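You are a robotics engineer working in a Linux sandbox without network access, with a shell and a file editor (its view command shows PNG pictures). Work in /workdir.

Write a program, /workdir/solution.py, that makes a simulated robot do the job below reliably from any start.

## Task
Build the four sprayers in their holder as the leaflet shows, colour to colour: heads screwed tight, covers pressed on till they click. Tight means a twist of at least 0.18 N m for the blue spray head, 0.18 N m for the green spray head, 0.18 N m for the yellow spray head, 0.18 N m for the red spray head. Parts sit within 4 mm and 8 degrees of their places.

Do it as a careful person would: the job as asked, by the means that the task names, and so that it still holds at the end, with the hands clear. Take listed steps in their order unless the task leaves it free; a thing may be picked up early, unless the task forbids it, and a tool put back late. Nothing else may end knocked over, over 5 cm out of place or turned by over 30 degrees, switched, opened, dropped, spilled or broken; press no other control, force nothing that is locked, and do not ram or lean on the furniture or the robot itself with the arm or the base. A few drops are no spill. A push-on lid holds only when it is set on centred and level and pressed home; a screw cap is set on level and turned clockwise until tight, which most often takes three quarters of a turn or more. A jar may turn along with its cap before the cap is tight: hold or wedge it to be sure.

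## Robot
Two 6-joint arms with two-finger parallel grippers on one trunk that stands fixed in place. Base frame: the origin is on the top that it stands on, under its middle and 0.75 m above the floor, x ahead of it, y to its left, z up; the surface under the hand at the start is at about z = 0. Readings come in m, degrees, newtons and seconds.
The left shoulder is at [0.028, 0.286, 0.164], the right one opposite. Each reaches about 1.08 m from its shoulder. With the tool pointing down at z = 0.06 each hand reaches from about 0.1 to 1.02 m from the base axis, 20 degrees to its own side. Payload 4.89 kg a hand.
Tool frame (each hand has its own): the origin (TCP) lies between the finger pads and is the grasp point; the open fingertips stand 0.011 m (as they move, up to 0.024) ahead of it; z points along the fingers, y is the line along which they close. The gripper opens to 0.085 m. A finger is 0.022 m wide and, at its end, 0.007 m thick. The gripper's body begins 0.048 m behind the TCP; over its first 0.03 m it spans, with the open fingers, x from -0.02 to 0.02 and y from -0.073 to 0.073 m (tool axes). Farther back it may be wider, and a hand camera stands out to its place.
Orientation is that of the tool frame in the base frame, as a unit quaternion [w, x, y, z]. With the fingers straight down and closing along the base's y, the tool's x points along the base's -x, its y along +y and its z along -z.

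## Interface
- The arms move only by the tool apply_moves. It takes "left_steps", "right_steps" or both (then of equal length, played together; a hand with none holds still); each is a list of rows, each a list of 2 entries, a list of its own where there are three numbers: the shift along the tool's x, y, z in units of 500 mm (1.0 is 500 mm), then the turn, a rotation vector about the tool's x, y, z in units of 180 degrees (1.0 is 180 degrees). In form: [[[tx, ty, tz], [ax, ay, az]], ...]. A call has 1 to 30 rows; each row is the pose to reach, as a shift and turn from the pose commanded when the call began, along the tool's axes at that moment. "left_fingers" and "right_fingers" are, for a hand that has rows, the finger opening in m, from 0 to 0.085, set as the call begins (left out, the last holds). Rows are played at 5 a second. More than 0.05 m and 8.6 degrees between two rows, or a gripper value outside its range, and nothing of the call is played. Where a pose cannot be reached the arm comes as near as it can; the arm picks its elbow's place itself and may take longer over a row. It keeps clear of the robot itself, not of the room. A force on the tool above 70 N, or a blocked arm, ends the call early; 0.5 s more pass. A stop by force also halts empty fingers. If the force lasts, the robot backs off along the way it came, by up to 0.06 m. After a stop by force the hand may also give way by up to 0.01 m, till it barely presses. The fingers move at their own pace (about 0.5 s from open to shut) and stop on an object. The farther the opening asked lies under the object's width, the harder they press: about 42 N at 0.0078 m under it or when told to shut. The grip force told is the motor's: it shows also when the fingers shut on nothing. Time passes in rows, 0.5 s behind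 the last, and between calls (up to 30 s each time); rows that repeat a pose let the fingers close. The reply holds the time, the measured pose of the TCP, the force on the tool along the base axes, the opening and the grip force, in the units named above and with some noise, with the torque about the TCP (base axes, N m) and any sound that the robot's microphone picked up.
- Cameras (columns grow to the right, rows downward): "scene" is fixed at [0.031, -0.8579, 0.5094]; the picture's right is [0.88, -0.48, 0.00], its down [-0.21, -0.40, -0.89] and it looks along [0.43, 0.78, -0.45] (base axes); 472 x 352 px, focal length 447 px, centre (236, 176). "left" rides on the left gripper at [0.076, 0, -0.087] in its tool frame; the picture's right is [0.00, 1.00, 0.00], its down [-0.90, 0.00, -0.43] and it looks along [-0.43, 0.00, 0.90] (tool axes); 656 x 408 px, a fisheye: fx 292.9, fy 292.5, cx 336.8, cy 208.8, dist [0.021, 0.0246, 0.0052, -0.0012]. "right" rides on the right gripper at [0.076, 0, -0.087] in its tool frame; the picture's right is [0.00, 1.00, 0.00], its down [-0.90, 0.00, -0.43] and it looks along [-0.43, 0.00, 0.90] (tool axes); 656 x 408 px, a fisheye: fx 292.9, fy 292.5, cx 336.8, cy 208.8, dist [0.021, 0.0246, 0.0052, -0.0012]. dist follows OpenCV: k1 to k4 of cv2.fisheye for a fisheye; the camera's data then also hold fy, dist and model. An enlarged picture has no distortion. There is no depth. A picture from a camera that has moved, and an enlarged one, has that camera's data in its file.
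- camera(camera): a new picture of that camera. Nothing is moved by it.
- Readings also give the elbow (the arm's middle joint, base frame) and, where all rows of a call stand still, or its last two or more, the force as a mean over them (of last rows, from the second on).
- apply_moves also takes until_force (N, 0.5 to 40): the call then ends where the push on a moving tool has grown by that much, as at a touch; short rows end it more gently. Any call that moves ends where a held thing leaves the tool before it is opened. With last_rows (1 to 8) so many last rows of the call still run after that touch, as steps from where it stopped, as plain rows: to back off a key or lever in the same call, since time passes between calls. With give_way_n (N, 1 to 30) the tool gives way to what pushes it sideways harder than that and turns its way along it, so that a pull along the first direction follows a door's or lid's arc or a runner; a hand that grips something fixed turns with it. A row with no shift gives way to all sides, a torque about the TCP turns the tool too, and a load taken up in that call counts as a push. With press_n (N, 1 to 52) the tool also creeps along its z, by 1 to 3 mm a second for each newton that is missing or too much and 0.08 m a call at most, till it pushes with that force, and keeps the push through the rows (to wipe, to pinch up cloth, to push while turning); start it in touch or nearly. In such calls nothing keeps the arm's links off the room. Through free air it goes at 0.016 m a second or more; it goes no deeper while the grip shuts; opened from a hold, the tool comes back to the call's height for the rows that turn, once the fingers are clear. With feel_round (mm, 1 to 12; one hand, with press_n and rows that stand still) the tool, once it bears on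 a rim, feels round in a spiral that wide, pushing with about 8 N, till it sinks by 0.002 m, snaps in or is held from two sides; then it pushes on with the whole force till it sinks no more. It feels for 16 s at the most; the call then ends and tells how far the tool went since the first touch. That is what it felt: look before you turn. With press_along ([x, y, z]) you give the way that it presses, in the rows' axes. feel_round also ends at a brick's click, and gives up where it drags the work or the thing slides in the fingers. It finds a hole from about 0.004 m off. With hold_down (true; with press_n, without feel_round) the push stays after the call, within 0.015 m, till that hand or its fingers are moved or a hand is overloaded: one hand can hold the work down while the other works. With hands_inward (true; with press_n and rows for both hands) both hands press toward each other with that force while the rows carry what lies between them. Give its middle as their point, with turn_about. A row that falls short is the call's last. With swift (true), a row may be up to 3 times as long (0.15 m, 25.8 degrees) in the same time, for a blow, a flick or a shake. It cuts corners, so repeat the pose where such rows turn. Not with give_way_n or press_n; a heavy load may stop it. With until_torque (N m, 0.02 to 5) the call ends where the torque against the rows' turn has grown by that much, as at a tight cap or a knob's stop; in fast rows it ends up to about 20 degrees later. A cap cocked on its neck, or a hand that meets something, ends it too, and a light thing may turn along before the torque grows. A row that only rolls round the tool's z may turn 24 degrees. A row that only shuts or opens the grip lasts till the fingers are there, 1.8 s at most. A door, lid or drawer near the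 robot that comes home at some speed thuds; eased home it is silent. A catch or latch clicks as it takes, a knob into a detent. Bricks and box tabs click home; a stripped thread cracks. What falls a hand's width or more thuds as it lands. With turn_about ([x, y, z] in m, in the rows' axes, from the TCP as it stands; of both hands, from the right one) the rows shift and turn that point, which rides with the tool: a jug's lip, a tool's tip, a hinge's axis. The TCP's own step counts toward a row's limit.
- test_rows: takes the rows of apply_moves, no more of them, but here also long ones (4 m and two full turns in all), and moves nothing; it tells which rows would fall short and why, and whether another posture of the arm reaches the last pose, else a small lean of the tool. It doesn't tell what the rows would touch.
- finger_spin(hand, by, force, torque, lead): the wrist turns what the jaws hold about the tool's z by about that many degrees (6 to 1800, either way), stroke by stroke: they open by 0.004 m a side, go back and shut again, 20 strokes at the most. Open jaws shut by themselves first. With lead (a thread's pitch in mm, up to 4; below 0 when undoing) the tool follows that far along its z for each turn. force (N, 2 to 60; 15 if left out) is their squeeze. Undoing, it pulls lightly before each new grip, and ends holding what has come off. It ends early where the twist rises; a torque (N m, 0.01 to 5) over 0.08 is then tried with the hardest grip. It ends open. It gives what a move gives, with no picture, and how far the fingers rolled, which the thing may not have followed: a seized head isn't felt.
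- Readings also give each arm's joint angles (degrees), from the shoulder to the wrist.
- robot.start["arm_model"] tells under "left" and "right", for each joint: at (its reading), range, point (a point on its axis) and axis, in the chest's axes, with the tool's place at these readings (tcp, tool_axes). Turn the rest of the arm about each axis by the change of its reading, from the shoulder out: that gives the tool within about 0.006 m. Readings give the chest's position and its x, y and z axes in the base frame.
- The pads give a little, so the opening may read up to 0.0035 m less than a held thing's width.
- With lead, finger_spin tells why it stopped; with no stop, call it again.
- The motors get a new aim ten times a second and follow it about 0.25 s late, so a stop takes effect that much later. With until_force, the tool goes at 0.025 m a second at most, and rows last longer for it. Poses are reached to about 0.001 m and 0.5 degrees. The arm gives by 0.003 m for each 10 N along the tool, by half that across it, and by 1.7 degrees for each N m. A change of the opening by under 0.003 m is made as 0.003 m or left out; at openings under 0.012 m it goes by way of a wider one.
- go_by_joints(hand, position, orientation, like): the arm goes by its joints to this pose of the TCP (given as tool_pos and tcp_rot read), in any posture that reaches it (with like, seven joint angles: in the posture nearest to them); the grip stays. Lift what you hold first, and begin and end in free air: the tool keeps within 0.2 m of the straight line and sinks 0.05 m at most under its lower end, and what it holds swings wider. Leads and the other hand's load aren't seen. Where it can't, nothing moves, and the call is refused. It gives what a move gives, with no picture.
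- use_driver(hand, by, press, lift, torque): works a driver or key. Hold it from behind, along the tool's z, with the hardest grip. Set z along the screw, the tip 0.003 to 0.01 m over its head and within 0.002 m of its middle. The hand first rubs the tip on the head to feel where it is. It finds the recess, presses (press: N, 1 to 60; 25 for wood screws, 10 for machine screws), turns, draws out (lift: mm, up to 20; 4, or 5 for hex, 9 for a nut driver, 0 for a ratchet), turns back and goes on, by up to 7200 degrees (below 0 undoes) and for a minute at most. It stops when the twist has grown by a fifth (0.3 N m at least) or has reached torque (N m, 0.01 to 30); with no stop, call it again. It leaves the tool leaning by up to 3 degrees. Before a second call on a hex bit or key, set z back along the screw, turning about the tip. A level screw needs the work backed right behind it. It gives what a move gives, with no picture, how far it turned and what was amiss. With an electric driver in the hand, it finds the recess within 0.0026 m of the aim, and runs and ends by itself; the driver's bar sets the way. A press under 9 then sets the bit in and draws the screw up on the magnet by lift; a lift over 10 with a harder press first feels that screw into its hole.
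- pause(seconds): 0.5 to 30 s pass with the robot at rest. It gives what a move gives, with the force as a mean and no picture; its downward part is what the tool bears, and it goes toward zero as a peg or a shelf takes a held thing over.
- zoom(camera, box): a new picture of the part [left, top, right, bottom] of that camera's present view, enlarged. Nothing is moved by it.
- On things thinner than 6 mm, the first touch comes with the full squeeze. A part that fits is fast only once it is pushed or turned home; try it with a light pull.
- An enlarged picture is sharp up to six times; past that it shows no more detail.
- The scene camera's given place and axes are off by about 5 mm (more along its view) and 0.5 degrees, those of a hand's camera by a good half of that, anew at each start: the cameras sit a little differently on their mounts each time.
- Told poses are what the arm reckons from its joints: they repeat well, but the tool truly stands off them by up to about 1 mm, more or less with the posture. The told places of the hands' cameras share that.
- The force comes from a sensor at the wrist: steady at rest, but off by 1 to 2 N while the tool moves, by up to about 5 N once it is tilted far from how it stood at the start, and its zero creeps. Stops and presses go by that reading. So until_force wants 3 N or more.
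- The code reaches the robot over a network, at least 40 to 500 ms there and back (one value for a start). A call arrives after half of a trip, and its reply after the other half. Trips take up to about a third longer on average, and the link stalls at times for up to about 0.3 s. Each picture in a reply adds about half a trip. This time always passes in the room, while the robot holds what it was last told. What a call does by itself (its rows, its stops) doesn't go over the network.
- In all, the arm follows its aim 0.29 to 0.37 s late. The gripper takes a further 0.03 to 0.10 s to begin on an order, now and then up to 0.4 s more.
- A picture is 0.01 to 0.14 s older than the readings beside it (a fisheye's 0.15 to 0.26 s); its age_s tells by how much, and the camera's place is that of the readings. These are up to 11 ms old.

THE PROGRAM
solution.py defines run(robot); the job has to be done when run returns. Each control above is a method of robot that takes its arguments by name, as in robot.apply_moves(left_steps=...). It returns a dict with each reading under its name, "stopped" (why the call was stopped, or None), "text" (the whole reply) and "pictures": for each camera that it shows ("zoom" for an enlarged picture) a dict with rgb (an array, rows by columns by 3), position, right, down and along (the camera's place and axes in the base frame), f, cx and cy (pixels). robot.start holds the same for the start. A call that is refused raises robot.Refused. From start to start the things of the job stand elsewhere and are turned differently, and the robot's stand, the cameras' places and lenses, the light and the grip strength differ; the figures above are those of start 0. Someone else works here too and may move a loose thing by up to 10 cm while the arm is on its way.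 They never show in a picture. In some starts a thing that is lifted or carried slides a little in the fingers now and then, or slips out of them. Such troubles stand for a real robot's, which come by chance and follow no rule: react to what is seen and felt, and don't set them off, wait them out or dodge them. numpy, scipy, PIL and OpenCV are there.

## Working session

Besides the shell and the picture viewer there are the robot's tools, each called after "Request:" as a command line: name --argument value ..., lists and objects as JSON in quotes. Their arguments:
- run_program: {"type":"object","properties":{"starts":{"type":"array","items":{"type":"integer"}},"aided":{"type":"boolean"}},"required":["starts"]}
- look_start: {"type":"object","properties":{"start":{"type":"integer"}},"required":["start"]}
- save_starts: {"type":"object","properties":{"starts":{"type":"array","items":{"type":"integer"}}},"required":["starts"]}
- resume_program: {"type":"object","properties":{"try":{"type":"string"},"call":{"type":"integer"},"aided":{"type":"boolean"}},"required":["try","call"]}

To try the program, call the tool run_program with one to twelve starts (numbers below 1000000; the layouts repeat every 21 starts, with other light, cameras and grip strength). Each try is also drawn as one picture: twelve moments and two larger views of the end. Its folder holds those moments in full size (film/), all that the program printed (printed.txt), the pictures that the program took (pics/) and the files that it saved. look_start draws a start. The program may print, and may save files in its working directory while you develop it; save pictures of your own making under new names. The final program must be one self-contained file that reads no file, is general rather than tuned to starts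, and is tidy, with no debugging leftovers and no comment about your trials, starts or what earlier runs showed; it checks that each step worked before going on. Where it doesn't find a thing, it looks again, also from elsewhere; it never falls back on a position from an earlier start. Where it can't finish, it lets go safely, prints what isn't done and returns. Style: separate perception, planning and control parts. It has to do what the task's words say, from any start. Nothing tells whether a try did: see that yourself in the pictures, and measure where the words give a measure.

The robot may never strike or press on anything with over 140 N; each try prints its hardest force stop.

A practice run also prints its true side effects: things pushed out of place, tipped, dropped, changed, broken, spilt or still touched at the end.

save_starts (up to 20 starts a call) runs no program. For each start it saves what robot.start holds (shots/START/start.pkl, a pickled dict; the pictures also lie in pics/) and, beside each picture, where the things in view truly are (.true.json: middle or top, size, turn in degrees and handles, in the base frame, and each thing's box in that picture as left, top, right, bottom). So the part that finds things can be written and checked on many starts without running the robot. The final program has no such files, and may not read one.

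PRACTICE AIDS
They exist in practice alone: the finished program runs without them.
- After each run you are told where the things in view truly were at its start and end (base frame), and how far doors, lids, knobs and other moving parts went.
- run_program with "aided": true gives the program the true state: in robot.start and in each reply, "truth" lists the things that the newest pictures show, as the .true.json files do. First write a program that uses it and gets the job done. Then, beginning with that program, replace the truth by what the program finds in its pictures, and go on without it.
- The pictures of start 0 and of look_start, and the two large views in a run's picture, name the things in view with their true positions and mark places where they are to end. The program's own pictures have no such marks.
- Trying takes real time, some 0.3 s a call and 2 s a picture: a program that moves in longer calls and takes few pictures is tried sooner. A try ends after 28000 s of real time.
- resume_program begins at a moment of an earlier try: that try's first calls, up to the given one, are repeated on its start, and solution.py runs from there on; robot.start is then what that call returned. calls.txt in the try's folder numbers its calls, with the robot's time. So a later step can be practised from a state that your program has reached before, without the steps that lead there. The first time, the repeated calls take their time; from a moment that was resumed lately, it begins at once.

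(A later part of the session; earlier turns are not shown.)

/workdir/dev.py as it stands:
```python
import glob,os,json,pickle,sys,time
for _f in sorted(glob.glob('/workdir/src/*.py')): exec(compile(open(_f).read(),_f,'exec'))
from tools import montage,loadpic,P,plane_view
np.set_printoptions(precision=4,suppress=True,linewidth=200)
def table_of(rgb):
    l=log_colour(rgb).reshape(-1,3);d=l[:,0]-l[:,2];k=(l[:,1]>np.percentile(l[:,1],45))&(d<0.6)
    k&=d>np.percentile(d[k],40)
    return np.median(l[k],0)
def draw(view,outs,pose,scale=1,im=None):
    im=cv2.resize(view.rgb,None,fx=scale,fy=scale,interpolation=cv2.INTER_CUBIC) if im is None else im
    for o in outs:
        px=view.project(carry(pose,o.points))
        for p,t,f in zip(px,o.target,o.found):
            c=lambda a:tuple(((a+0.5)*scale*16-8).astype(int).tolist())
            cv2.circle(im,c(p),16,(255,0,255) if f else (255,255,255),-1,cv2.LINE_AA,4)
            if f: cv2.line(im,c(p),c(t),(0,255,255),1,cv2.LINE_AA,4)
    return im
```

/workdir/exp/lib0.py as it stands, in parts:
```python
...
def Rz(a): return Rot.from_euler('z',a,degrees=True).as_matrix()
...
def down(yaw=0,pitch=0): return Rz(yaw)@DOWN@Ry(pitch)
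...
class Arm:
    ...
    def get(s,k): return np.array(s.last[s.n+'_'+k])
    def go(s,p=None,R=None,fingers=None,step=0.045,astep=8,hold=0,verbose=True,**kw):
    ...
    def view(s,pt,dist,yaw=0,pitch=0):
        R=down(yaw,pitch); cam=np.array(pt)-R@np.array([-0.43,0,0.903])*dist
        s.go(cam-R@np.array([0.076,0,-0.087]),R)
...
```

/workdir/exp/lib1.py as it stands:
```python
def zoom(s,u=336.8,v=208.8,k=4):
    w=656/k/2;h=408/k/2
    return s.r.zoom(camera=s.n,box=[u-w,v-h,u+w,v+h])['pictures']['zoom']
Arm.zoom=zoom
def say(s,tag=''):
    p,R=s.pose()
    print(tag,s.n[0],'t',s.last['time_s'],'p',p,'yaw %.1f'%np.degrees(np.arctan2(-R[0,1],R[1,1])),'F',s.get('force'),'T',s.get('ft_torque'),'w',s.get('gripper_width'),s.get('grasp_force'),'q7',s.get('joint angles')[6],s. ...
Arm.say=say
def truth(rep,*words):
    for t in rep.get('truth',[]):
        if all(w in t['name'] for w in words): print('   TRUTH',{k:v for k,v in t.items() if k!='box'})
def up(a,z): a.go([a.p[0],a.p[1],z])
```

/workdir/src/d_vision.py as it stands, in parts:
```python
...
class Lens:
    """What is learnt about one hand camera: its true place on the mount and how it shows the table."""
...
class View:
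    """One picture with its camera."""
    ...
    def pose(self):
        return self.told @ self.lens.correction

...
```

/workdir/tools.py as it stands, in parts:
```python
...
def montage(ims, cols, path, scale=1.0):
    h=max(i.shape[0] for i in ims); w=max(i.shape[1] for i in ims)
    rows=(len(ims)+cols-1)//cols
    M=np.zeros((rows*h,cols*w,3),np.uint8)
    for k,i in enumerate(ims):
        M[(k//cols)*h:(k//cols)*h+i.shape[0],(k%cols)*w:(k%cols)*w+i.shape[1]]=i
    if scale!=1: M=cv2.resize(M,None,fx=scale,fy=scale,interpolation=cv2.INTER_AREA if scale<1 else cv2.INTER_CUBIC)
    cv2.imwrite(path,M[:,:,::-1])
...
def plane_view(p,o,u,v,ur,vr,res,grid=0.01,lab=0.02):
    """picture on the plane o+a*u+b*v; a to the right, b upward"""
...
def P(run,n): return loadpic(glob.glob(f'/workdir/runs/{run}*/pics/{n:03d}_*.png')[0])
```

View /workdir/tmp/a.png

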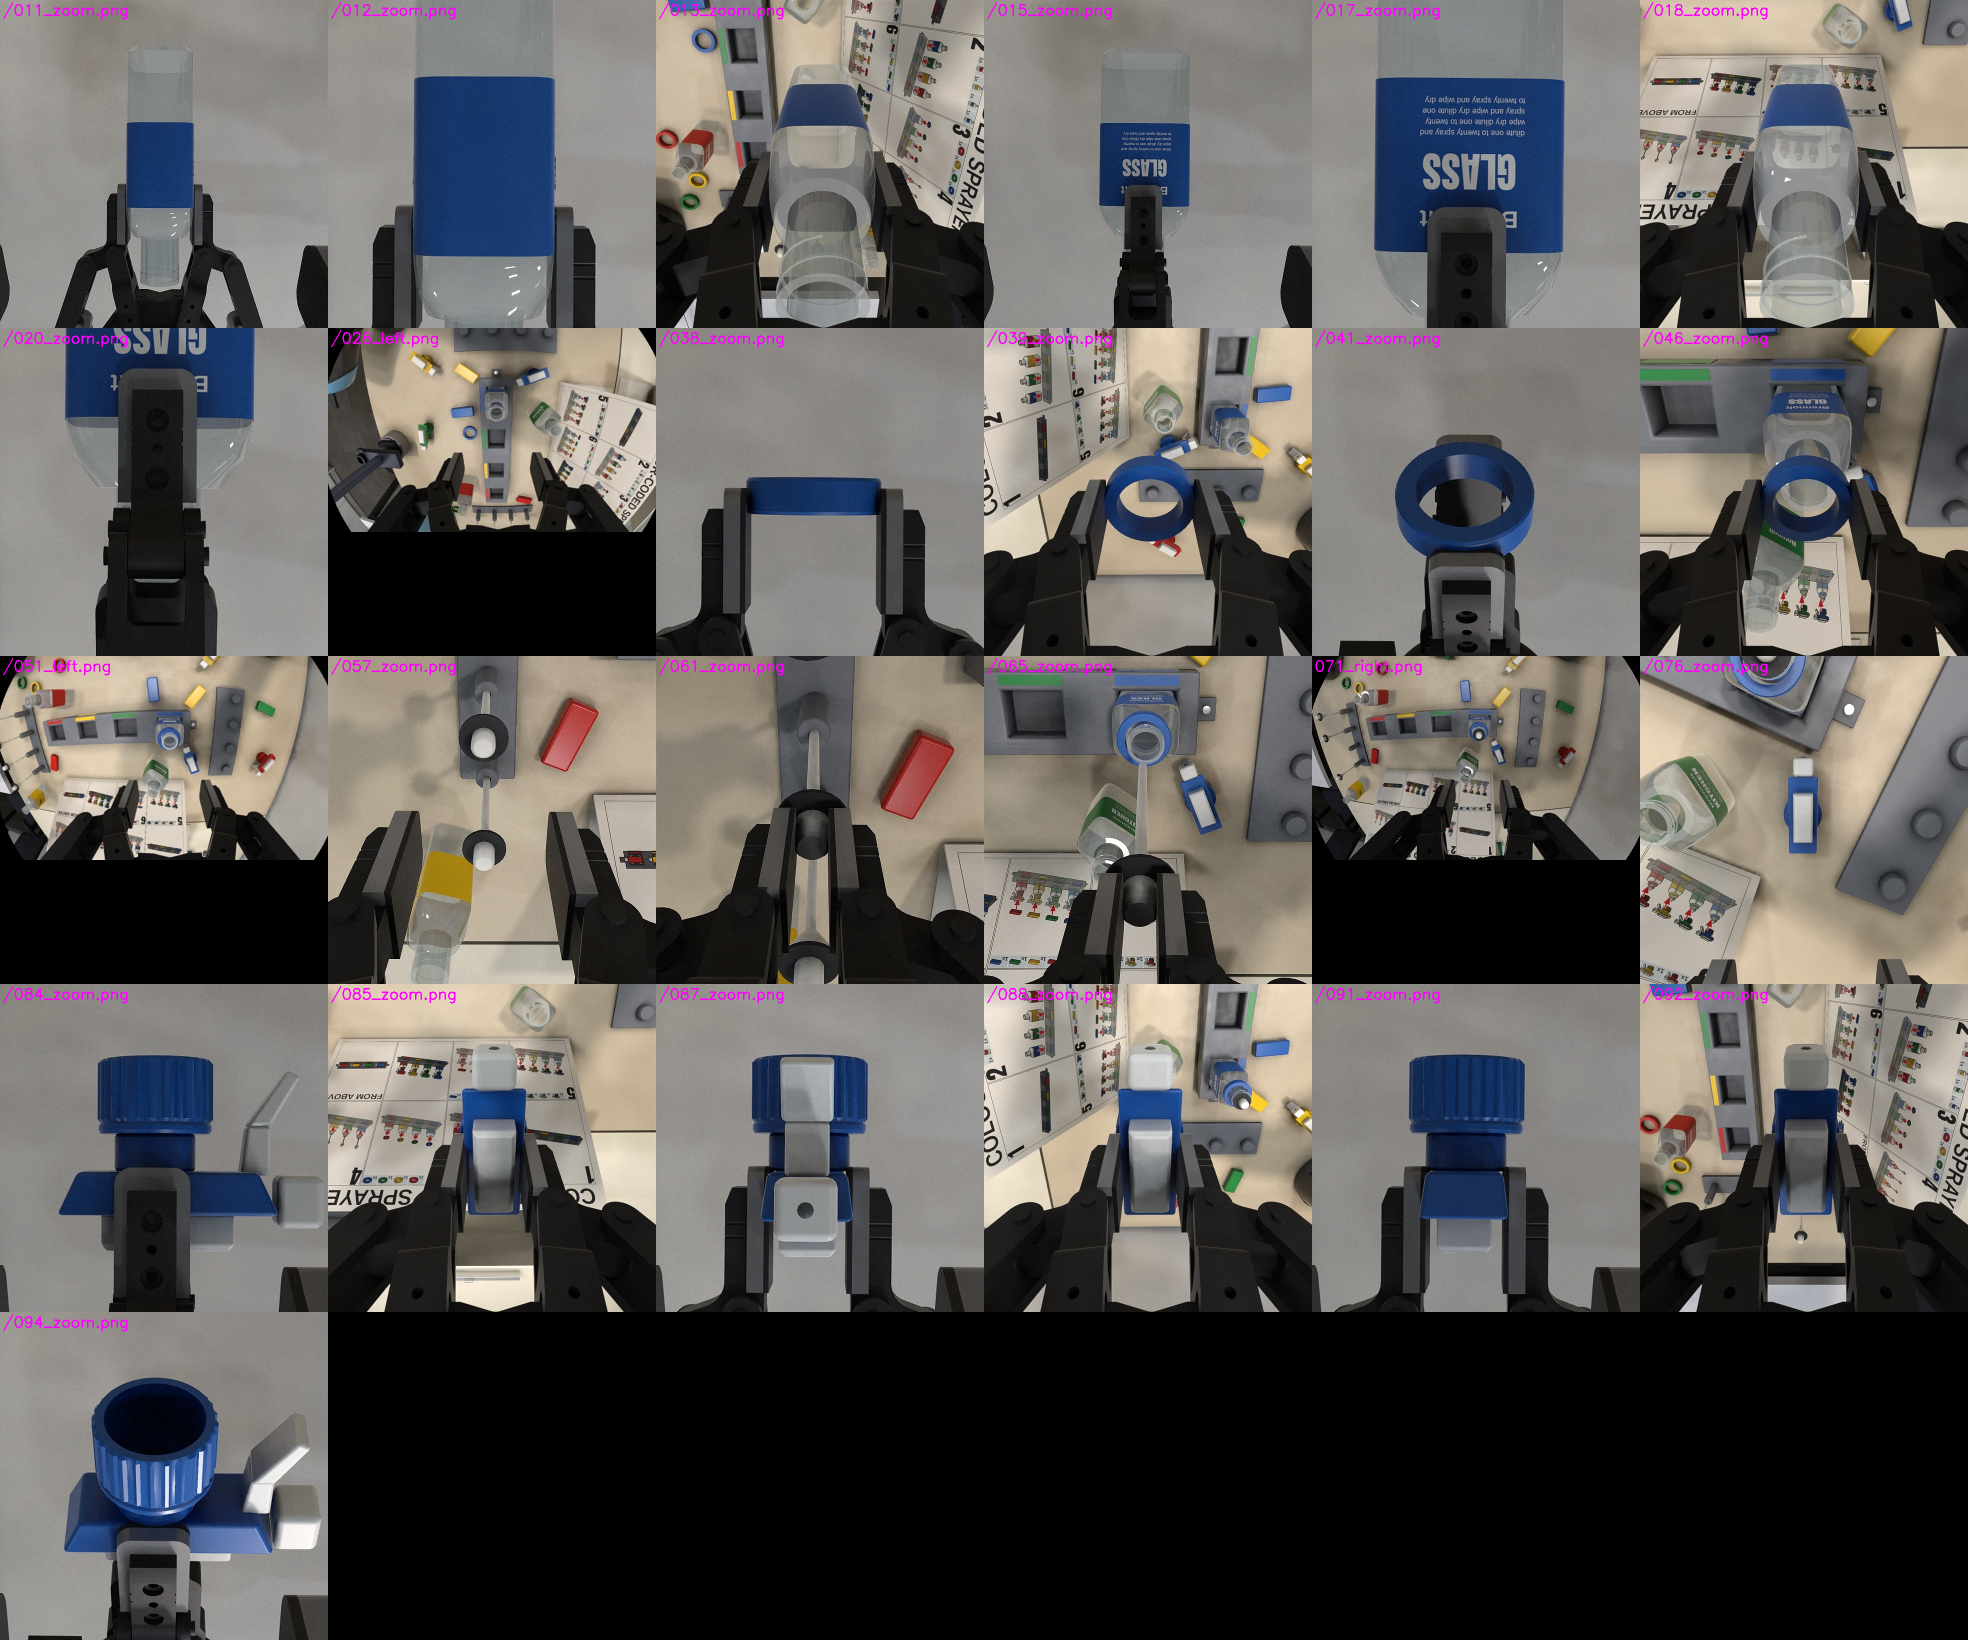

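```bash
cd /workdir; cat >> dev.py <<'E'
def pv(v,o,u,w,ur,vr,res,**k):
    p=dict(rgb=v.rgb,position=v.pose[:3,3],right=v.pose[:3,0],down=v.pose[:3,1],along=v.pose[:3,2],f=v.focal[0],cx=v.middle[0],cy=v.middle[1])
    return plane_view(p,o,u,w,ur,vr,res,**k)
E
cat > t.py <<'E'
from dev import *
lens=Lens();lens.correction,T=pickle.load(open('tmp/cal18.pkl','rb'))
ims=[]
for n,o in ((84,[0.4816,0.0491,0.427-0.057]),(87,[0.4818,0.0491,0.4268-0.057]),(91,[0.4816,0.0489,0.4268-0.057]),(38,[0.4799,0.0502,0.4178-0.0259])):
    v=View(P('008',n),lens);print(v.pose[:3,3],v.focal)
    ims.append(pv(v,o,X,Z,(-0.06,0.04),(-0.01,0.07),0.0001,grid=0.005,lab=0.01))
montage(ims,2,'tmp/a.png')
ims=[]
for n,o in ((11,[0.4804,0.0495,0.4322-0.1058]),(15,[0.4806,0.0499,0.4318-0.1058]),(12,[0.4804,0.0495,0.4322-0.1058]),(20,[0.4799,0.0503,0.3847-0.1058])):
    v=View(P('008',n),lens)
    ims.append(pv(v,o,X,Z,(-0.036,0.036),(-0.01,0.16),0.00015,grid=0.005,lab=0.01))
montage(ims,4,'tmp/b.png')
E
python3 t.py
```

```text
[ 0.4759 -0.2155  0.4002] [1729.4 1729.4]
[ 0.4759 -0.2153  0.4002] [1729.4 1729.4]
[ 0.4759 -0.2153  0.4002] [1729.4 1729.4]
[ 0.4776 -0.2154  0.3995] [1731.5 1731.5]
```

View /workdir/tmp/a.png

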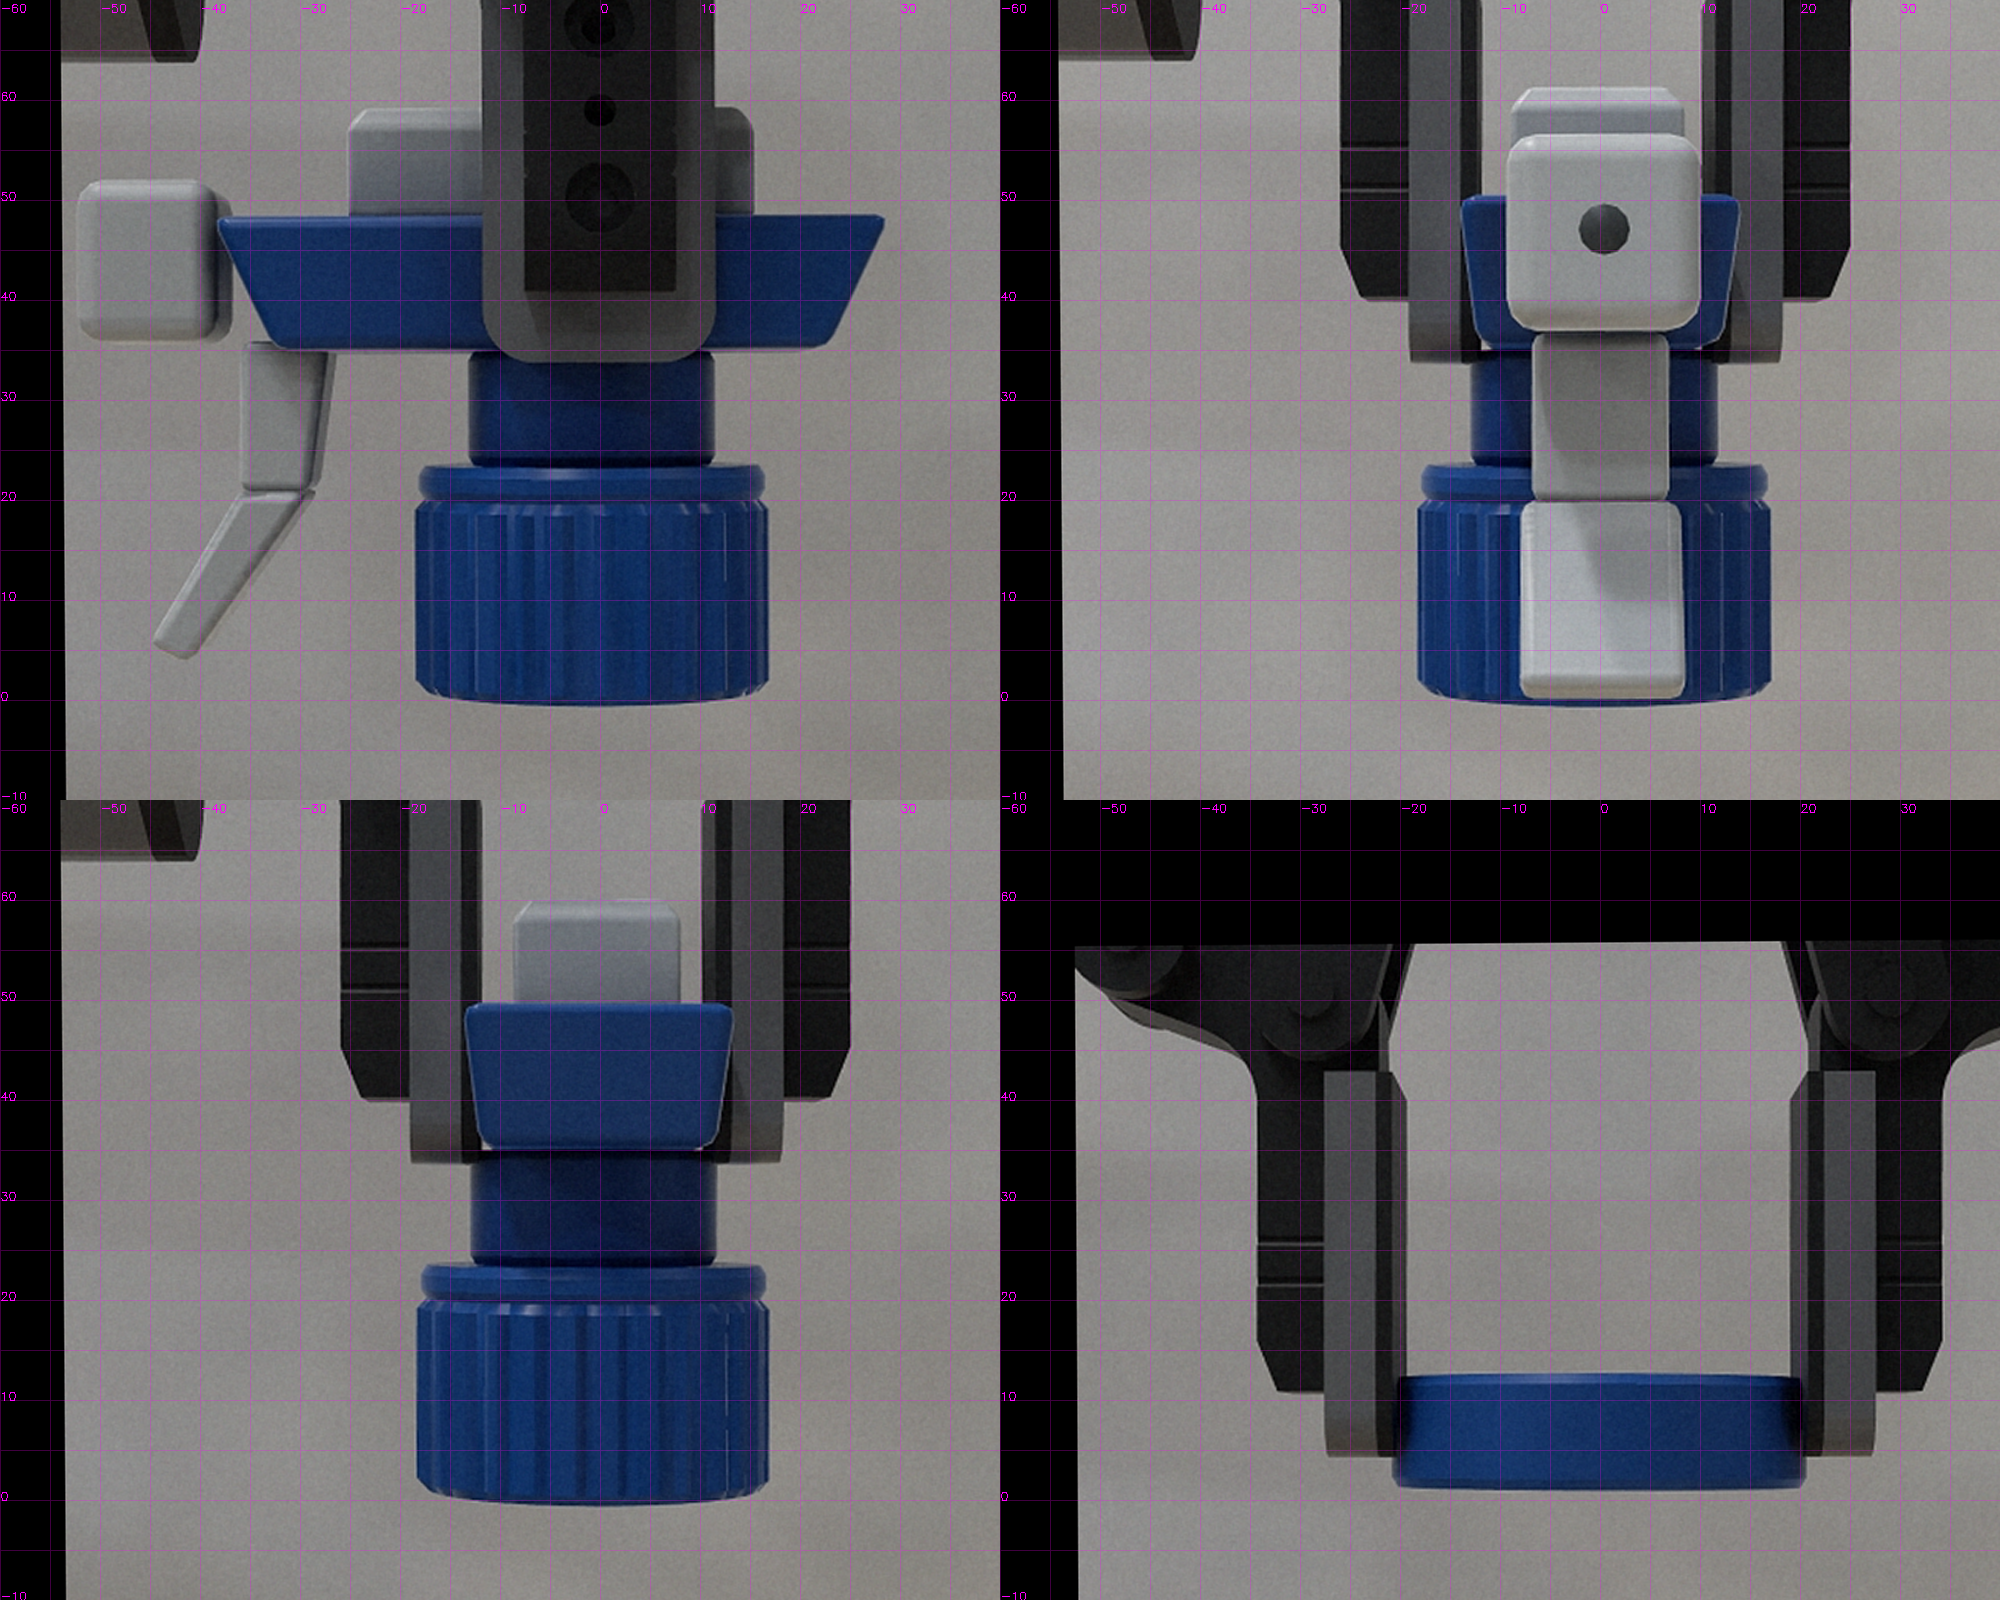

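View /workdir/tmp/b.png

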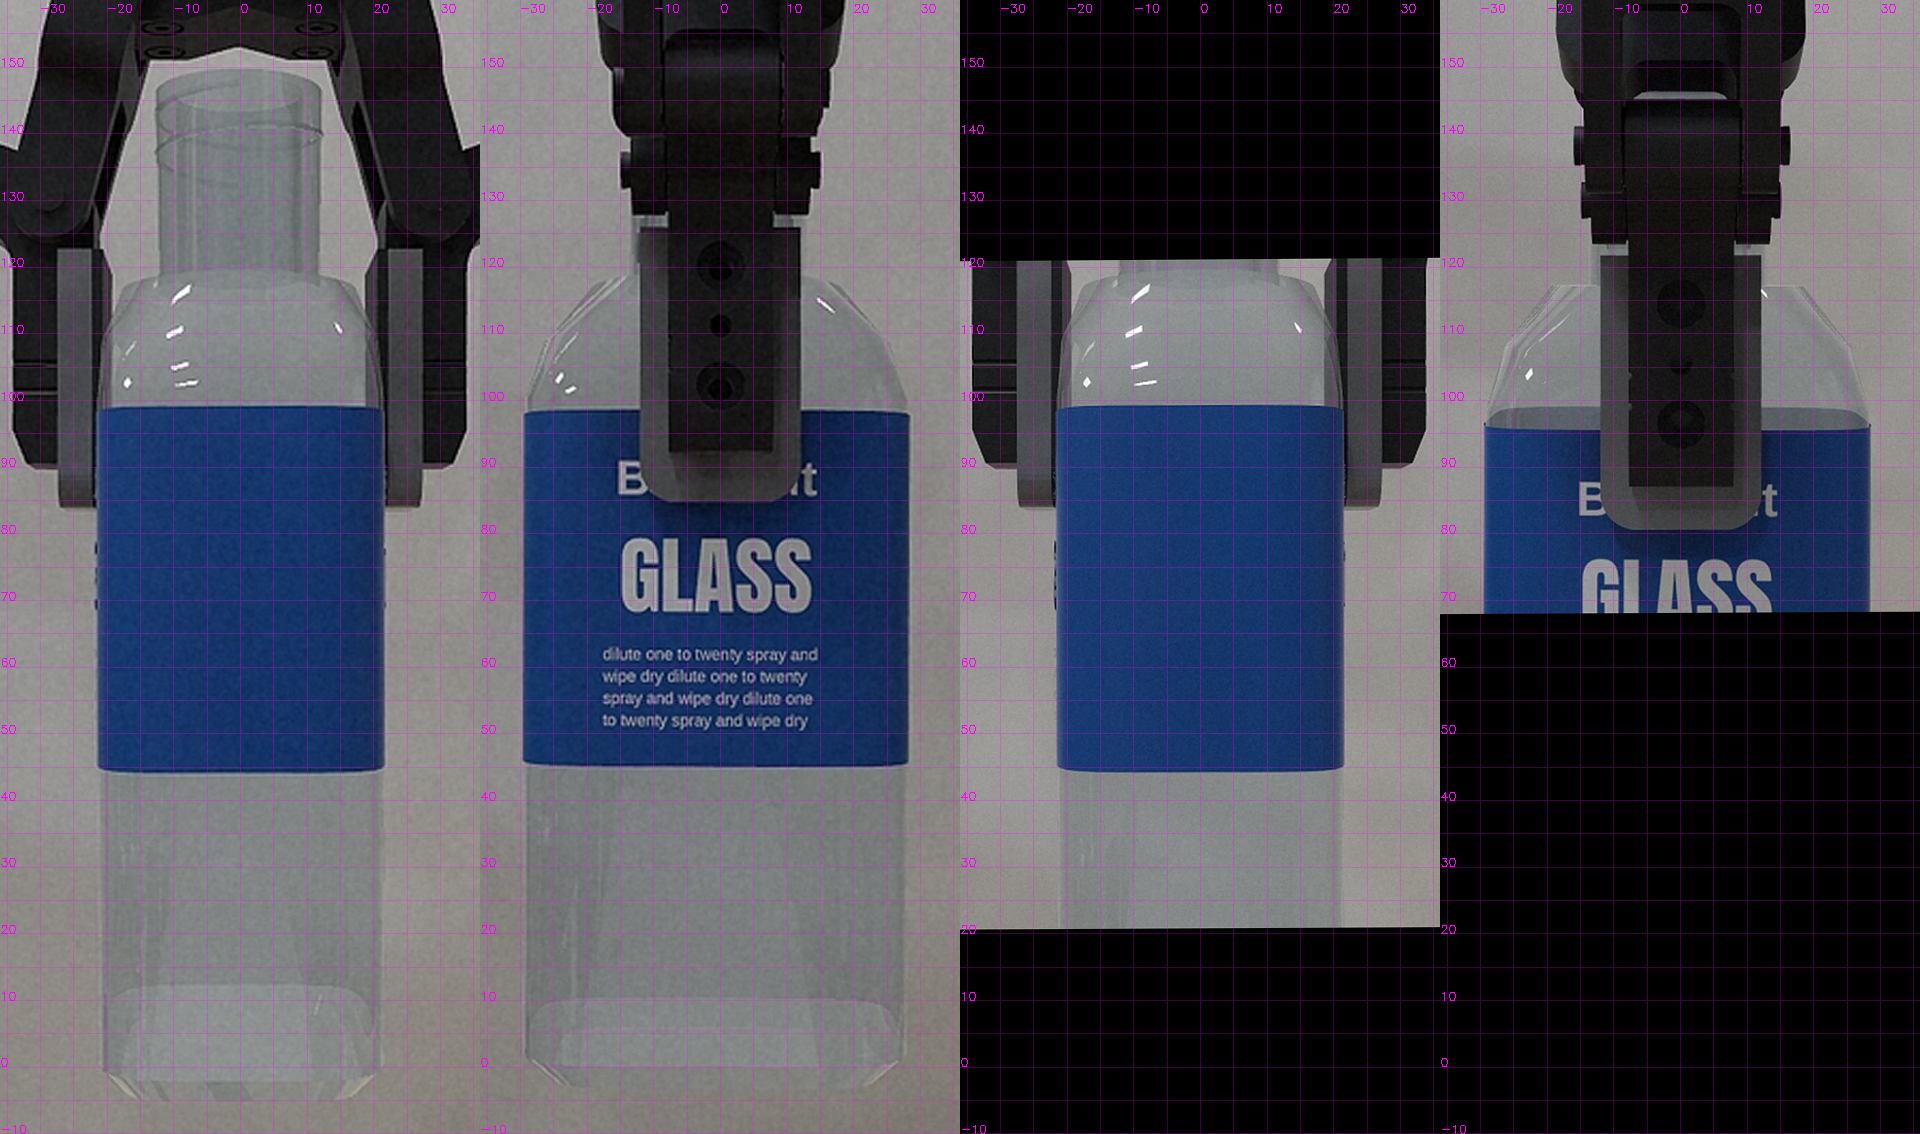

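```bash
cd /workdir; cat >> exp/lib1.py <<'E'
def say(s,tag=''):
    p,R=s.pose()
    print(tag,s.n[0],'t',s.last['time_s'],'p',p,'yaw %.1f'%np.degrees(np.arctan2(-R[0,1],R[1,1])),'F',s.get('force'),'T',s.get('ft_torque'),'w',s.get('gripper_width'),s.get('grasp_force'),'q7',s.get('joint angles')[6],(s.last['stopped'] or '')[:110],[l[:200] for l in s.last['text'].split('\n') if not l.startswith(('left','right','chest','time_s','stopped'))] or '')
Arm.say=say
E
cat > exp/e6.py <<'E'
def run(robot):
    L=Arm(robot,'left');R=Arm(robot,'right')
    PK=np.array([0.3454,0.1438,0])
    y0=140
    L.go(PK+[0,0,0.3],down(y0));L.go(PK+[0,0,0.235]-down(y0)@[0.0007,0,0])
    R.view(PK+[0,0,0.17],0.29,90,-55)
    R.zoom_at(PK+[0,0,0.17],6)
    L.go([L.p[0],L.p[1],0.18],until_force=4)
    R.zoom_at(PK+[0,0,0.17],6)
    for k in range(11):
        r=L.go(R=L.R@Rz(30),astep=7.5,press_n=5,until_torque=0.25)
        if k%3==2: R.zoom_at(PK+[0,0,0.17],6)
        if r['stopped']:break
    L.last=robot.pause(seconds=0.5);L.say()
    R.zoom_at(PK+[0,0,0.17],6)
    truth(robot.camera(camera='right'),'blue')
E
cat exp/lib0.py exp/lib1.py exp/e6.py > solution.py
```

```text
(no output)
```

Request:
resume_program --try "008_start18" --call 75 --aided true

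```text
start 18: the program ran to its end; ended at 174 s after 23 calls; force stops 0; side effects: sp head blue is still touched; picture: runs/009_start18/film.png
truly, at the start (base frame, m): blue label bottle middle [0.418, -0.046, 0.073], turned 124.0 degrees; blue neck ring middle [0.268, 0.04, 0.006], turned -135.0 degrees; dip tube middle [0.267, -0.33, 0.083], turned -90.0 degrees; green label bottle middle [0.458, 0.11, 0.073], turned 53.0 degrees; green neck ring middle [0.165, -0.339, 0.006], turned 13.0 degrees; dip tube middle [0.335, -0.33, 0.083], turned -93.0 degrees; yellow label bottle middle [0.583, -0.37, 0.073], turned 162.0 degrees; yellow neck ring middle [0.198, -0.272, 0.006], turned -158.0 degrees; dip tube middle [0.403, -0.33, 0.083], turned -90.0 degrees; red label bottle middle [0.245, -0.151, 0.073], turned -99.0 degrees; red neck ring middle [0.151, -0.166, 0.006], turned 35.0 degrees; dip tube middle [0.472, -0.331, 0.083], turned -90.0 degrees; blue spray head middle [0.43, 0.2, 0.029], turned -157.0 degrees; blue pump cover middle [0.253, 0.104, 0.008], turned 5.0 degrees; green pump cover middle [0.283, 0.419, 0.008], turned 75.0 degrees; yellow spray head middle [0.17, 0.241, 0.029], turned -41.0 degrees
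truly, at the end (base frame, m): blue label bottle middle [0.345, 0.145, 0.079], turned 88.0 degrees; blue neck ring middle [0.344, 0.146, 0.127], turned -136.0 degrees; dip tube middle [0.267, -0.33, 0.083], turned -90.0 degrees; green label bottle middle [0.458, 0.11, 0.073], turned 53.0 degrees; green neck ring middle [0.165, -0.339, 0.006], turned 13.0 degrees; dip tube middle [0.335, -0.33, 0.083], turned -93.0 degrees; yellow label bottle middle [0.583, -0.37, 0.073], turned 162.0 degrees; yellow neck ring middle [0.198, -0.272, 0.006], turned -158.0 degrees; dip tube middle [0.346, 0.145, 0.091], turned -94.0 degrees; red label bottle middle [0.245, -0.151, 0.073], turned -99.0 degrees; red neck ring middle [0.151, -0.166, 0.006], turned 35.0 degrees; dip tube middle [0.472, -0.331, 0.083], turned -90.0 degrees; blue spray head middle [0.356, 0.143, 0.166], turned -10.0 degrees; blue pump cover middle [0.253, 0.104, 0.008], turned 5.0 degrees; green spray head middle [0.138, 0.045, 0.029], turned -99.0 degrees; green pump cover middle [0.283, 0.419, 0.008], turned 75.0 degrees
 l t 145.3 p [0.3456 0.1448 0.3002] yaw 140.0 F [0.7 0.2 0.2] T [-0.01  0.11  0.  ] w 0.0248 38.7 q7 164.3  
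 l t 146.6 p [0.3441 0.1454 0.2359] yaw 139.9 F [ 0.6 -0.3  0.5] T [0.05 0.1  0.02] w 0.0248 39.1 q7 164.2  
 r t 148.7 p [ 0.3449 -0.0282  0.2299] yaw 90.5 F [ 0.7  0.4 -0.6] T [0.06 0.07 0.07] w 0.0403 0.1 q7 -71.5  
 l t 151.2 p [0.3442 0.1452 0.2106] yaw 139.9 F [0.4 0.7 0.2] T [-0.12  0.05  0.  ] w 0.0248 38.5 q7 164.2 stopped in row 2 (left hand): the force on the tool changed by as much as was asked; the commanded pose now li 
 l t 153.3 p [0.3446 0.1452 0.2066] yaw 110.1 F [0.6 0.4 0.5] T [-0.08  0.09  0.01] w 0.0248 38.7 q7 134.5  
 l t 155.2 p [0.3446 0.145  0.1993] yaw 79.9 F [ 0.3  0.2 -0.1] T [-0.05  0.05  0.01] w 0.0248 38.3 q7 104.3  
 l t 156.9 p [0.3449 0.1451 0.1961] yaw 49.9 F [0.7 0.7 8.1] T [-0.09  0.03  0.02] w 0.0248 39.2 q7 74.2  
 l t 159.1 p [0.3446 0.1453 0.196 ] yaw 20.0 F [1.4 0.3 5.4] T [-0.1   0.03  0.04] w 0.0248 38.9 q7 44.3  
 l t 160.8 p [0.3446 0.1452 0.1958] yaw -10.1 F [ 2.4 -0.5  4.9] T [-0.17 -0.09  0.02] w 0.0248 39.0 q7 14.2  
 l t 162.5 p [0.3447 0.1451 0.1956] yaw -39.7 F [ 2.7 -0.7  2.5] T [-0.21 -0.16  0.03] w 0.0248 38.7 q7 -15.4  
 l t 164.6 p [0.3451 0.1447 0.1953] yaw -69.8 F [ 1.1 -0.2  5.8] T [-0.13 -0.08  0.02] w 0.0248 38.9 q7 -45.4  
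 l t 166.3 p [0.3446 0.1449 0.1951] yaw -100.0 F [ 2.6 -0.4  3.1] T [-0.2  -0.18  0.01] w 0.0248 38.4 q7 -75.7  
 l t 168.0 p [0.3449 0.1448 0.1945] yaw -129.7 F [ 1.  -0.6  3.2] T [-0.09 -0.09  0.03] w 0.0248 39.3 q7 -105.5  
 l t 170.0 p [0.3441 0.1451 0.1944] yaw -160.1 F [ 1.  -0.4  6. ] T [-0.05 -0.05  0.03] w 0.0248 38.7 q7 -135.9  
 l t 171.7 p [0.3445 0.1449 0.1942] yaw 169.9 F [ 0.9 -0.2  3.9] T [0.02 0.06 0.03] w 0.0248 39.1 q7 -165.9  
 l t 172.9 p [0.3445 0.1449 0.1942] yaw 169.9 F [ 0.7 -0.1  3.8] T [0.   0.05 0.  ] w 0.0248 38.9 q7 -165.9  
   TRUTH {'name': 'blue label bottle', 'centre': [0.345, 0.145, 0.079], 'size': [0.056, 0.044, 0.146], 'yaw': 88.0, 'tilt': 0, 'foot_top_z': [0.006, 0.152]}
   TRUTH {'name': 'blue neck ring', 'centre': [0.344, 0.146, 0.127], 'size': [0.042, 0.04, 0.011], 'yaw': -136.0, 'tilt': 0, 'foot_top_z': [0.122, 0.133]}
   TRUTH {'name': 'blue spray head', 'centre': [0.356, 0.143, 0.166], 'size': [0.08, 0.033, 0.058], 'yaw': -10.0, 'tilt': 0, 'foot_top_z': [0.137, 0.195]}
   TRUTH {'name': 'blue pump cover', 'centre': [0.253, 0.104, 0.008], 'size': [0.062, 0.027, 0.016], 'yaw': 5.0, 'tilt': 0, 'foot_top_z': [0.0, 0.016]}
```

```bash
cd /workdir; cat > exp/e7.py <<'E'
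def run(robot):
    L=Arm(robot,'left');R=Arm(robot,'right')
    PK=np.array([0.3454,0.1445,0])
    z=L.p[2]
    L.go(fingers=0.045,hold=1);up(L,0.24);L.go(R=down(-100));L.go(PK+[0,0,0.24],down(-10));L.go(PK+[0,0,z],until_force=4);L.go(fingers=0,hold=3)
    for k in range(16):
        r=L.go(R=L.R@Rz(10),astep=5,press_n=5,until_torque=0.25)
        if r['stopped'] or L.get('ft_torque')[2]>0.25:break
    L.last=robot.pause(seconds=0.5);L.say()
    R.zoom_at(PK+[0,0,0.17],6)
    truth(robot.camera(camera='right'),'blue')
E
cat exp/lib0.py exp/lib1.py exp/e7.py > solution.py; tail -2 runs/009_start18/calls.txt
```

```text
97 173.2 s zoom
98 173.5 s camera
```

Request:
resume_program --try "009_start18" --call 98 --aided true

```text
start 18: the program ran to its end; ended at 212 s after 25 calls; force stops 0; side effects: sp head blue is still touched; picture: runs/010_start18/film.png
truly, at the start (base frame, m): blue label bottle middle [0.418, -0.046, 0.073], turned 124.0 degrees; blue neck ring middle [0.268, 0.04, 0.006], turned -135.0 degrees; dip tube middle [0.267, -0.33, 0.083], turned -90.0 degrees; green label bottle middle [0.458, 0.11, 0.073], turned 53.0 degrees; green neck ring middle [0.165, -0.339, 0.006], turned 13.0 degrees; dip tube middle [0.335, -0.33, 0.083], turned -93.0 degrees; yellow label bottle middle [0.583, -0.37, 0.073], turned 162.0 degrees; yellow neck ring middle [0.198, -0.272, 0.006], turned -158.0 degrees; dip tube middle [0.403, -0.33, 0.083], turned -90.0 degrees; red label bottle middle [0.245, -0.151, 0.073], turned -99.0 degrees; red neck ring middle [0.151, -0.166, 0.006], turned 35.0 degrees; dip tube middle [0.472, -0.331, 0.083], turned -90.0 degrees; blue spray head middle [0.43, 0.2, 0.029], turned -157.0 degrees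; blue pump cover middle [0.253, 0.104, 0.008], turned 5.0 degrees; green pump cover middle [0.283, 0.419, 0.008], turned 75.0 degrees; yellow spray head middle [0.17, 0.241, 0.029], turned -41.0 degrees
truly, at the end (base frame, m): blue label bottle middle [0.345, 0.145, 0.079], turned 88.0 degrees; blue neck ring middle [0.344, 0.146, 0.127], turned -136.0 degrees; dip tube middle [0.267, -0.33, 0.083], turned -90.0 degrees; green label bottle middle [0.458, 0.11, 0.073], turned 53.0 degrees; green neck ring middle [0.165, -0.339, 0.006], turned 13.0 degrees; dip tube middle [0.335, -0.33, 0.083], turned -93.0 degrees; yellow label bottle middle [0.583, -0.37, 0.073], turned 162.0 degrees; yellow neck ring middle [0.198, -0.272, 0.006], turned -158.0 degrees; dip tube middle [0.346, 0.145, 0.091], turned -94.0 degrees; red label bottle middle [0.245, -0.151, 0.073], turned -99.0 degrees; red neck ring middle [0.151, -0.166, 0.006], turned 35.0 degrees; dip tube middle [0.472, -0.331, 0.083], turned -90.0 degrees; blue spray head middle [0.335, 0.143, 0.165], turned -170.0 degrees; blue pump cover middle [0.253, 0.104, 0.008], turned 5.0 degrees; green spray head middle [0.138, 0.045, 0.029], turned -99.0 degrees; green pump cover middle [0.283, 0.419, 0.008], turned 75.0 degrees
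 [0.3451 0.1447 0.1932] yaw -19.9 F [-0.5  0.5  5.8] T [-0.01  0.1   0.03] w 0.0248 38.9 q7 4.4  
 l t 190.3 p [0.3453 0.1446 0.1931] yaw -29.5 F [-0.5  0.3  5.7] T [0.   0.13 0.03] w 0.0248 38.2 q7 -5.1  
 l t 191.8 p [0.3452 0.1449 0.1933] yaw -39.6 F [-0.3  0.2  5.8] T [0.01 0.16 0.03] w 0.0248 38.3 q7 -15.2  
 l t 193.1 p [0.3453 0.1449 0.1932] yaw -49.7 F [-0.6 -0.2  3.7] T [0.05 0.04 0.03] w 0.0248 38.3 q7 -25.3  
 l t 194.4 p [0.3453 0.145  0.1931] yaw -59.7 F [0.  0.  3.4] T [0.01 0.1  0.03] w 0.0248 38.3 q7 -35.3  
 l t 195.7 p [0.3454 0.145  0.1931] yaw -69.6 F [-0.2 -0.2  3.2] T [0.01 0.06 0.03] w 0.0248 38.7 q7 -45.3  
 l t 197.2 p [0.3454 0.145  0.193 ] yaw -79.8 F [-0.5  0.3  5.4] T [-0.03  0.09  0.04] w 0.0248 38.4 q7 -55.4  
 l t 198.7 p [0.3454 0.145  0.1929] yaw -89.7 F [0.5 0.2 4. ] T [-0.02  0.18  0.04] w 0.0248 38.0 q7 -65.3  
 l t 199.9 p [0.3454 0.1451 0.1928] yaw -100.0 F [-0.7 -0.2  3.6] T [-0.02 -0.04  0.02] w 0.0248 38.4 q7 -75.5  
 l t 201.2 p [0.3454 0.1449 0.1926] yaw -110.0 F [-0.1  0.1  3.1] T [-0.05  0.03  0.04] w 0.0248 38.8 q7 -85.5  
 l t 202.6 p [0.3453 0.1449 0.1926] yaw -119.9 F [ 0.  -0.1  3. ] T [-0.02  0.04  0.03] w 0.0248 38.6 q7 -95.6  
 l t 204.1 p [0.3456 0.1448 0.1925] yaw -129.8 F [ 0.6 -0.2  5.2] T [-0.12 -0.08  0.03] w 0.0248 38.1 q7 -105.4  
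 l t 205.6 p [0.3455 0.1449 0.1924] yaw -139.9 F [ 0.9 -0.2  2.8] T [-0.14 -0.18  0.03] w 0.0248 38.4 q7 -115.6  
 l t 206.8 p [0.3452 0.1449 0.1923] yaw -149.7 F [ 0.8 -0.4  5.7] T [-0.02  0.03  0.04] w 0.0248 38.7 q7 -125.4  
 l t 208.3 p [0.3455 0.1447 0.1922] yaw -159.7 F [ 1.1 -0.2  5.6] T [-0.09 -0.06  0.02] w 0.0248 38.6 q7 -135.4  
 l t 209.6 p [0.3457 0.1445 0.1921] yaw -169.7 F [ 0.4 -0.1  6.1] T [-0.12 -0.11  0.02] w 0.0248 38.6 q7 -145.4  
 l t 210.8 p [0.3458 0.1445 0.1922] yaw -169.7 F [0.6 0.2 5.9] T [-0.14 -0.1   0.02] w 0.0248 38.0 q7 -145.4  
   TRUTH {'name': 'blue label bottle', 'centre': [0.345, 0.145, 0.079], 'size': [0.056, 0.044, 0.146], 'yaw': 88.0, 'tilt': 0, 'foot_top_z': [0.006, 0.152]}
   TRUTH {'name': 'blue neck ring', 'centre': [0.344, 0.146, 0.127], 'size': [0.042, 0.04, 0.011], 'yaw': -136.0, 'tilt': 0, 'foot_top_z': [0.122, 0.133]}
   TRUTH {'name': 'blue spray head', 'centre': [0.335, 0.143, 0.165], 'size': [0.08, 0.033, 0.058], 'yaw': -170.0, 'tilt': 0, 'foot_top_z': [0.135, 0.194]}
   TRUTH {'name': 'blue pump cover', 'centre': [0.253, 0.104, 0.008], 'size': [0.062, 0.027, 0.016], 'yaw': 5.0, 'tilt': 0, 'foot_top_z': [0.0, 0.016]}
```

```bash
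cd /workdir; cat > exp/e7.py <<'E'
def run(robot):
    L=Arm(robot,'left');R=Arm(robot,'right')
    PK=np.array([0.3454,0.1447,0])
    z=L.p[2]
    L.go(fingers=0.045,hold=1);up(L,0.24);L.go(R=down(-80));L.go(PK+[0,0,0.24],down(10));L.go(PK+[0,0,z],until_force=4);L.go(fingers=0,hold=3)
    for k in range(20):
        r=L.go(R=L.R@Rz(10),astep=5,press_n=5,until_torque=0.25)
        if r['stopped'] or L.get('ft_torque')[2]>0.25:break
    L.last=robot.pause(seconds=0.5);L.say()
    R.zoom_at(PK+[0,0,0.17],6)
    truth(robot.camera(camera='right'),'blue')
E
cat exp/lib0.py exp/lib1.py exp/e7.py > solution.py; tail -1 runs/010_start18/calls.txt
```

```text
123 211.4 s camera
```

Request:
resume_program --try "010_start18" --call 123 --aided true

```text
start 18: the program ran to its end; ended at 255 s after 29 calls; force stops 0; side effects: sp head blue is still touched; picture: runs/011_start18/film.png
truly, at the start (base frame, m): blue label bottle middle [0.418, -0.046, 0.073], turned 124.0 degrees; blue neck ring middle [0.268, 0.04, 0.006], turned -135.0 degrees; dip tube middle [0.267, -0.33, 0.083], turned -90.0 degrees; green label bottle middle [0.458, 0.11, 0.073], turned 53.0 degrees; green neck ring middle [0.165, -0.339, 0.006], turned 13.0 degrees; dip tube middle [0.335, -0.33, 0.083], turned -93.0 degrees; yellow label bottle middle [0.583, -0.37, 0.073], turned 162.0 degrees; yellow neck ring middle [0.198, -0.272, 0.006], turned -158.0 degrees; dip tube middle [0.403, -0.33, 0.083], turned -90.0 degrees; red label bottle middle [0.245, -0.151, 0.073], turned -99.0 degrees; red neck ring middle [0.151, -0.166, 0.006], turned 35.0 degrees; dip tube middle [0.472, -0.331, 0.083], turned -90.0 degrees; blue spray head middle [0.43, 0.2, 0.029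], turned -157.0 degrees; blue pump cover middle [0.253, 0.104, 0.008], turned 5.0 degrees; green pump cover middle [0.283, 0.419, 0.008], turned 75.0 degrees; yellow spray head middle [0.17, 0.241, 0.029], turned -41.0 degrees
truly, at the end (base frame, m): blue label bottle middle [0.345, 0.145, 0.078], turned 88.0 degrees; blue neck ring middle [0.344, 0.146, 0.127], turned -136.0 degrees; dip tube middle [0.267, -0.33, 0.083], turned -90.0 degrees; green label bottle middle [0.458, 0.11, 0.073], turned 53.0 degrees; green neck ring middle [0.165, -0.339, 0.006], turned 13.0 degrees; dip tube middle [0.335, -0.33, 0.083], turned -93.0 degrees; yellow label bottle middle [0.583, -0.37, 0.073], turned 162.0 degrees; yellow neck ring middle [0.198, -0.272, 0.006], turned -158.0 degrees; dip tube middle [0.346, 0.146, 0.09], turned -96.0 degrees; red label bottle middle [0.245, -0.151, 0.073], turned -99.0 degrees; red neck ring middle [0.151, -0.166, 0.006], turned 35.0 degrees; dip tube middle [0.472, -0.331, 0.083], turned -90.0 degrees; blue spray head middle [0.356, 0.143, 0.162], turned -10.0 degrees; blue pump cover middle [0.253, 0.104, 0.008], turned 5.0 degrees; green spray head middle [0.138, 0.045, 0.029], turned -99.0 degrees; green pump cover middle [0.283, 0.419, 0.008], turned 75.0 degrees
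0.145  0.1905] yaw -40.1 F [ 0.1 -0.3  4. ] T [0.09 0.11 0.03] w 0.0248 38.7 q7 -15.8  
 l t 234.3 p [0.3445 0.1452 0.1904] yaw -50.1 F [ 1.  -0.3  3.7] T [-0.02  0.01  0.05] w 0.0248 38.9 q7 -25.8  
 l t 235.6 p [0.3449 0.1451 0.1903] yaw -60.1 F [0.4 0.6 3.2] T [-0.08  0.11  0.04] w 0.0248 38.6 q7 -35.8  
 l t 236.9 p [0.345  0.145  0.1902] yaw -69.9 F [0.  0.4 5.8] T [-0.02  0.14  0.03] w 0.0248 39.1 q7 -45.6  
 l t 238.2 p [0.3452 0.1448 0.1902] yaw -80.1 F [ 0.9 -0.2  2.9] T [-0.13 -0.1   0.03] w 0.0248 38.8 q7 -55.8  
 l t 239.4 p [0.3449 0.145  0.1901] yaw -90.2 F [0.8 0.1 6.5] T [-0.03  0.04  0.03] w 0.0248 38.6 q7 -65.9  
 l t 240.8 p [0.3448 0.145  0.19  ] yaw -100.1 F [ 1.2 -0.6  5.9] T [0.01 0.11 0.03] w 0.0248 38.6 q7 -76.0  
 l t 242.1 p [0.3448 0.1451 0.1899] yaw -110.0 F [ 1.4 -0.5  3.8] T [-0.03  0.05  0.05] w 0.0248 38.6 q7 -85.8  
 l t 243.3 p [0.3449 0.1451 0.1898] yaw -120.3 F [ 1.4 -0.6  4.5] T [0.02 0.   0.03] w 0.0248 38.8 q7 -96.0  
 l t 244.7 p [0.3447 0.1454 0.1897] yaw -130.2 F [ 1.6 -0.5  3.2] T [-0.06 -0.02  0.02] w 0.0248 38.7 q7 -106.0  
 l t 245.9 p [0.3449 0.1453 0.1895] yaw -140.2 F [ 2.3 -0.3  3.8] T [-0.22 -0.16  0.07] w 0.0248 38.6 q7 -116.0  
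 l t 247.2 p [0.345  0.1453 0.1893] yaw -150.1 F [ 2.4 -0.8  3.3] T [-0.17 -0.16  0.04] w 0.0248 38.6 q7 -125.9  
 l t 248.7 p [0.3448 0.1453 0.1892] yaw -160.2 F [ 1.3 -0.4  3.7] T [-0.1  -0.13  0.01] w 0.0248 38.5 q7 -136.0  
 l t 250.0 p [0.3448 0.1451 0.189 ] yaw -170.1 F [ 1.6 -0.2  3.3] T [-0.11 -0.05  0.05] w 0.0248 39.0 q7 -145.9  
 l t 251.3 p [0.3449 0.145  0.1889] yaw 179.9 F [ 2.7 -0.4  3.3] T [-0.23 -0.15  0.07] w 0.0248 39.3 q7 -155.9  
 l t 252.8 p [0.3448 0.145  0.1888] yaw 169.8 F [ 1.7 -0.5  3.7] T [-0.09 -0.04  0.01] w 0.0248 39.3 q7 -166.0  
 l t 254.1 p [0.345  0.1449 0.1888] yaw 169.8 F [ 2.  -0.3  4.2] T [-0.11 -0.03  0.03] w 0.0248 38.4 q7 -166.0  
   TRUTH {'name': 'blue label bottle', 'centre': [0.345, 0.145, 0.078], 'size': [0.056, 0.044, 0.146], 'yaw': 88.0, 'tilt': 0, 'foot_top_z': [0.005, 0.151]}
   TRUTH {'name': 'blue neck ring', 'centre': [0.344, 0.146, 0.127], 'size': [0.042, 0.04, 0.011], 'yaw': -136.0, 'tilt': 0, 'foot_top_z': [0.121, 0.132]}
   TRUTH {'name': 'blue spray head', 'centre': [0.356, 0.143, 0.162], 'size': [0.08, 0.033, 0.058], 'yaw': -10.0, 'tilt': 0, 'foot_top_z': [0.133, 0.191]}
   TRUTH {'name': 'blue pump cover', 'centre': [0.253, 0.104, 0.008], 'size': [0.062, 0.027, 0.016], 'yaw': 5.0, 'tilt': 0, 'foot_top_z': [0.0, 0.016]}
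```

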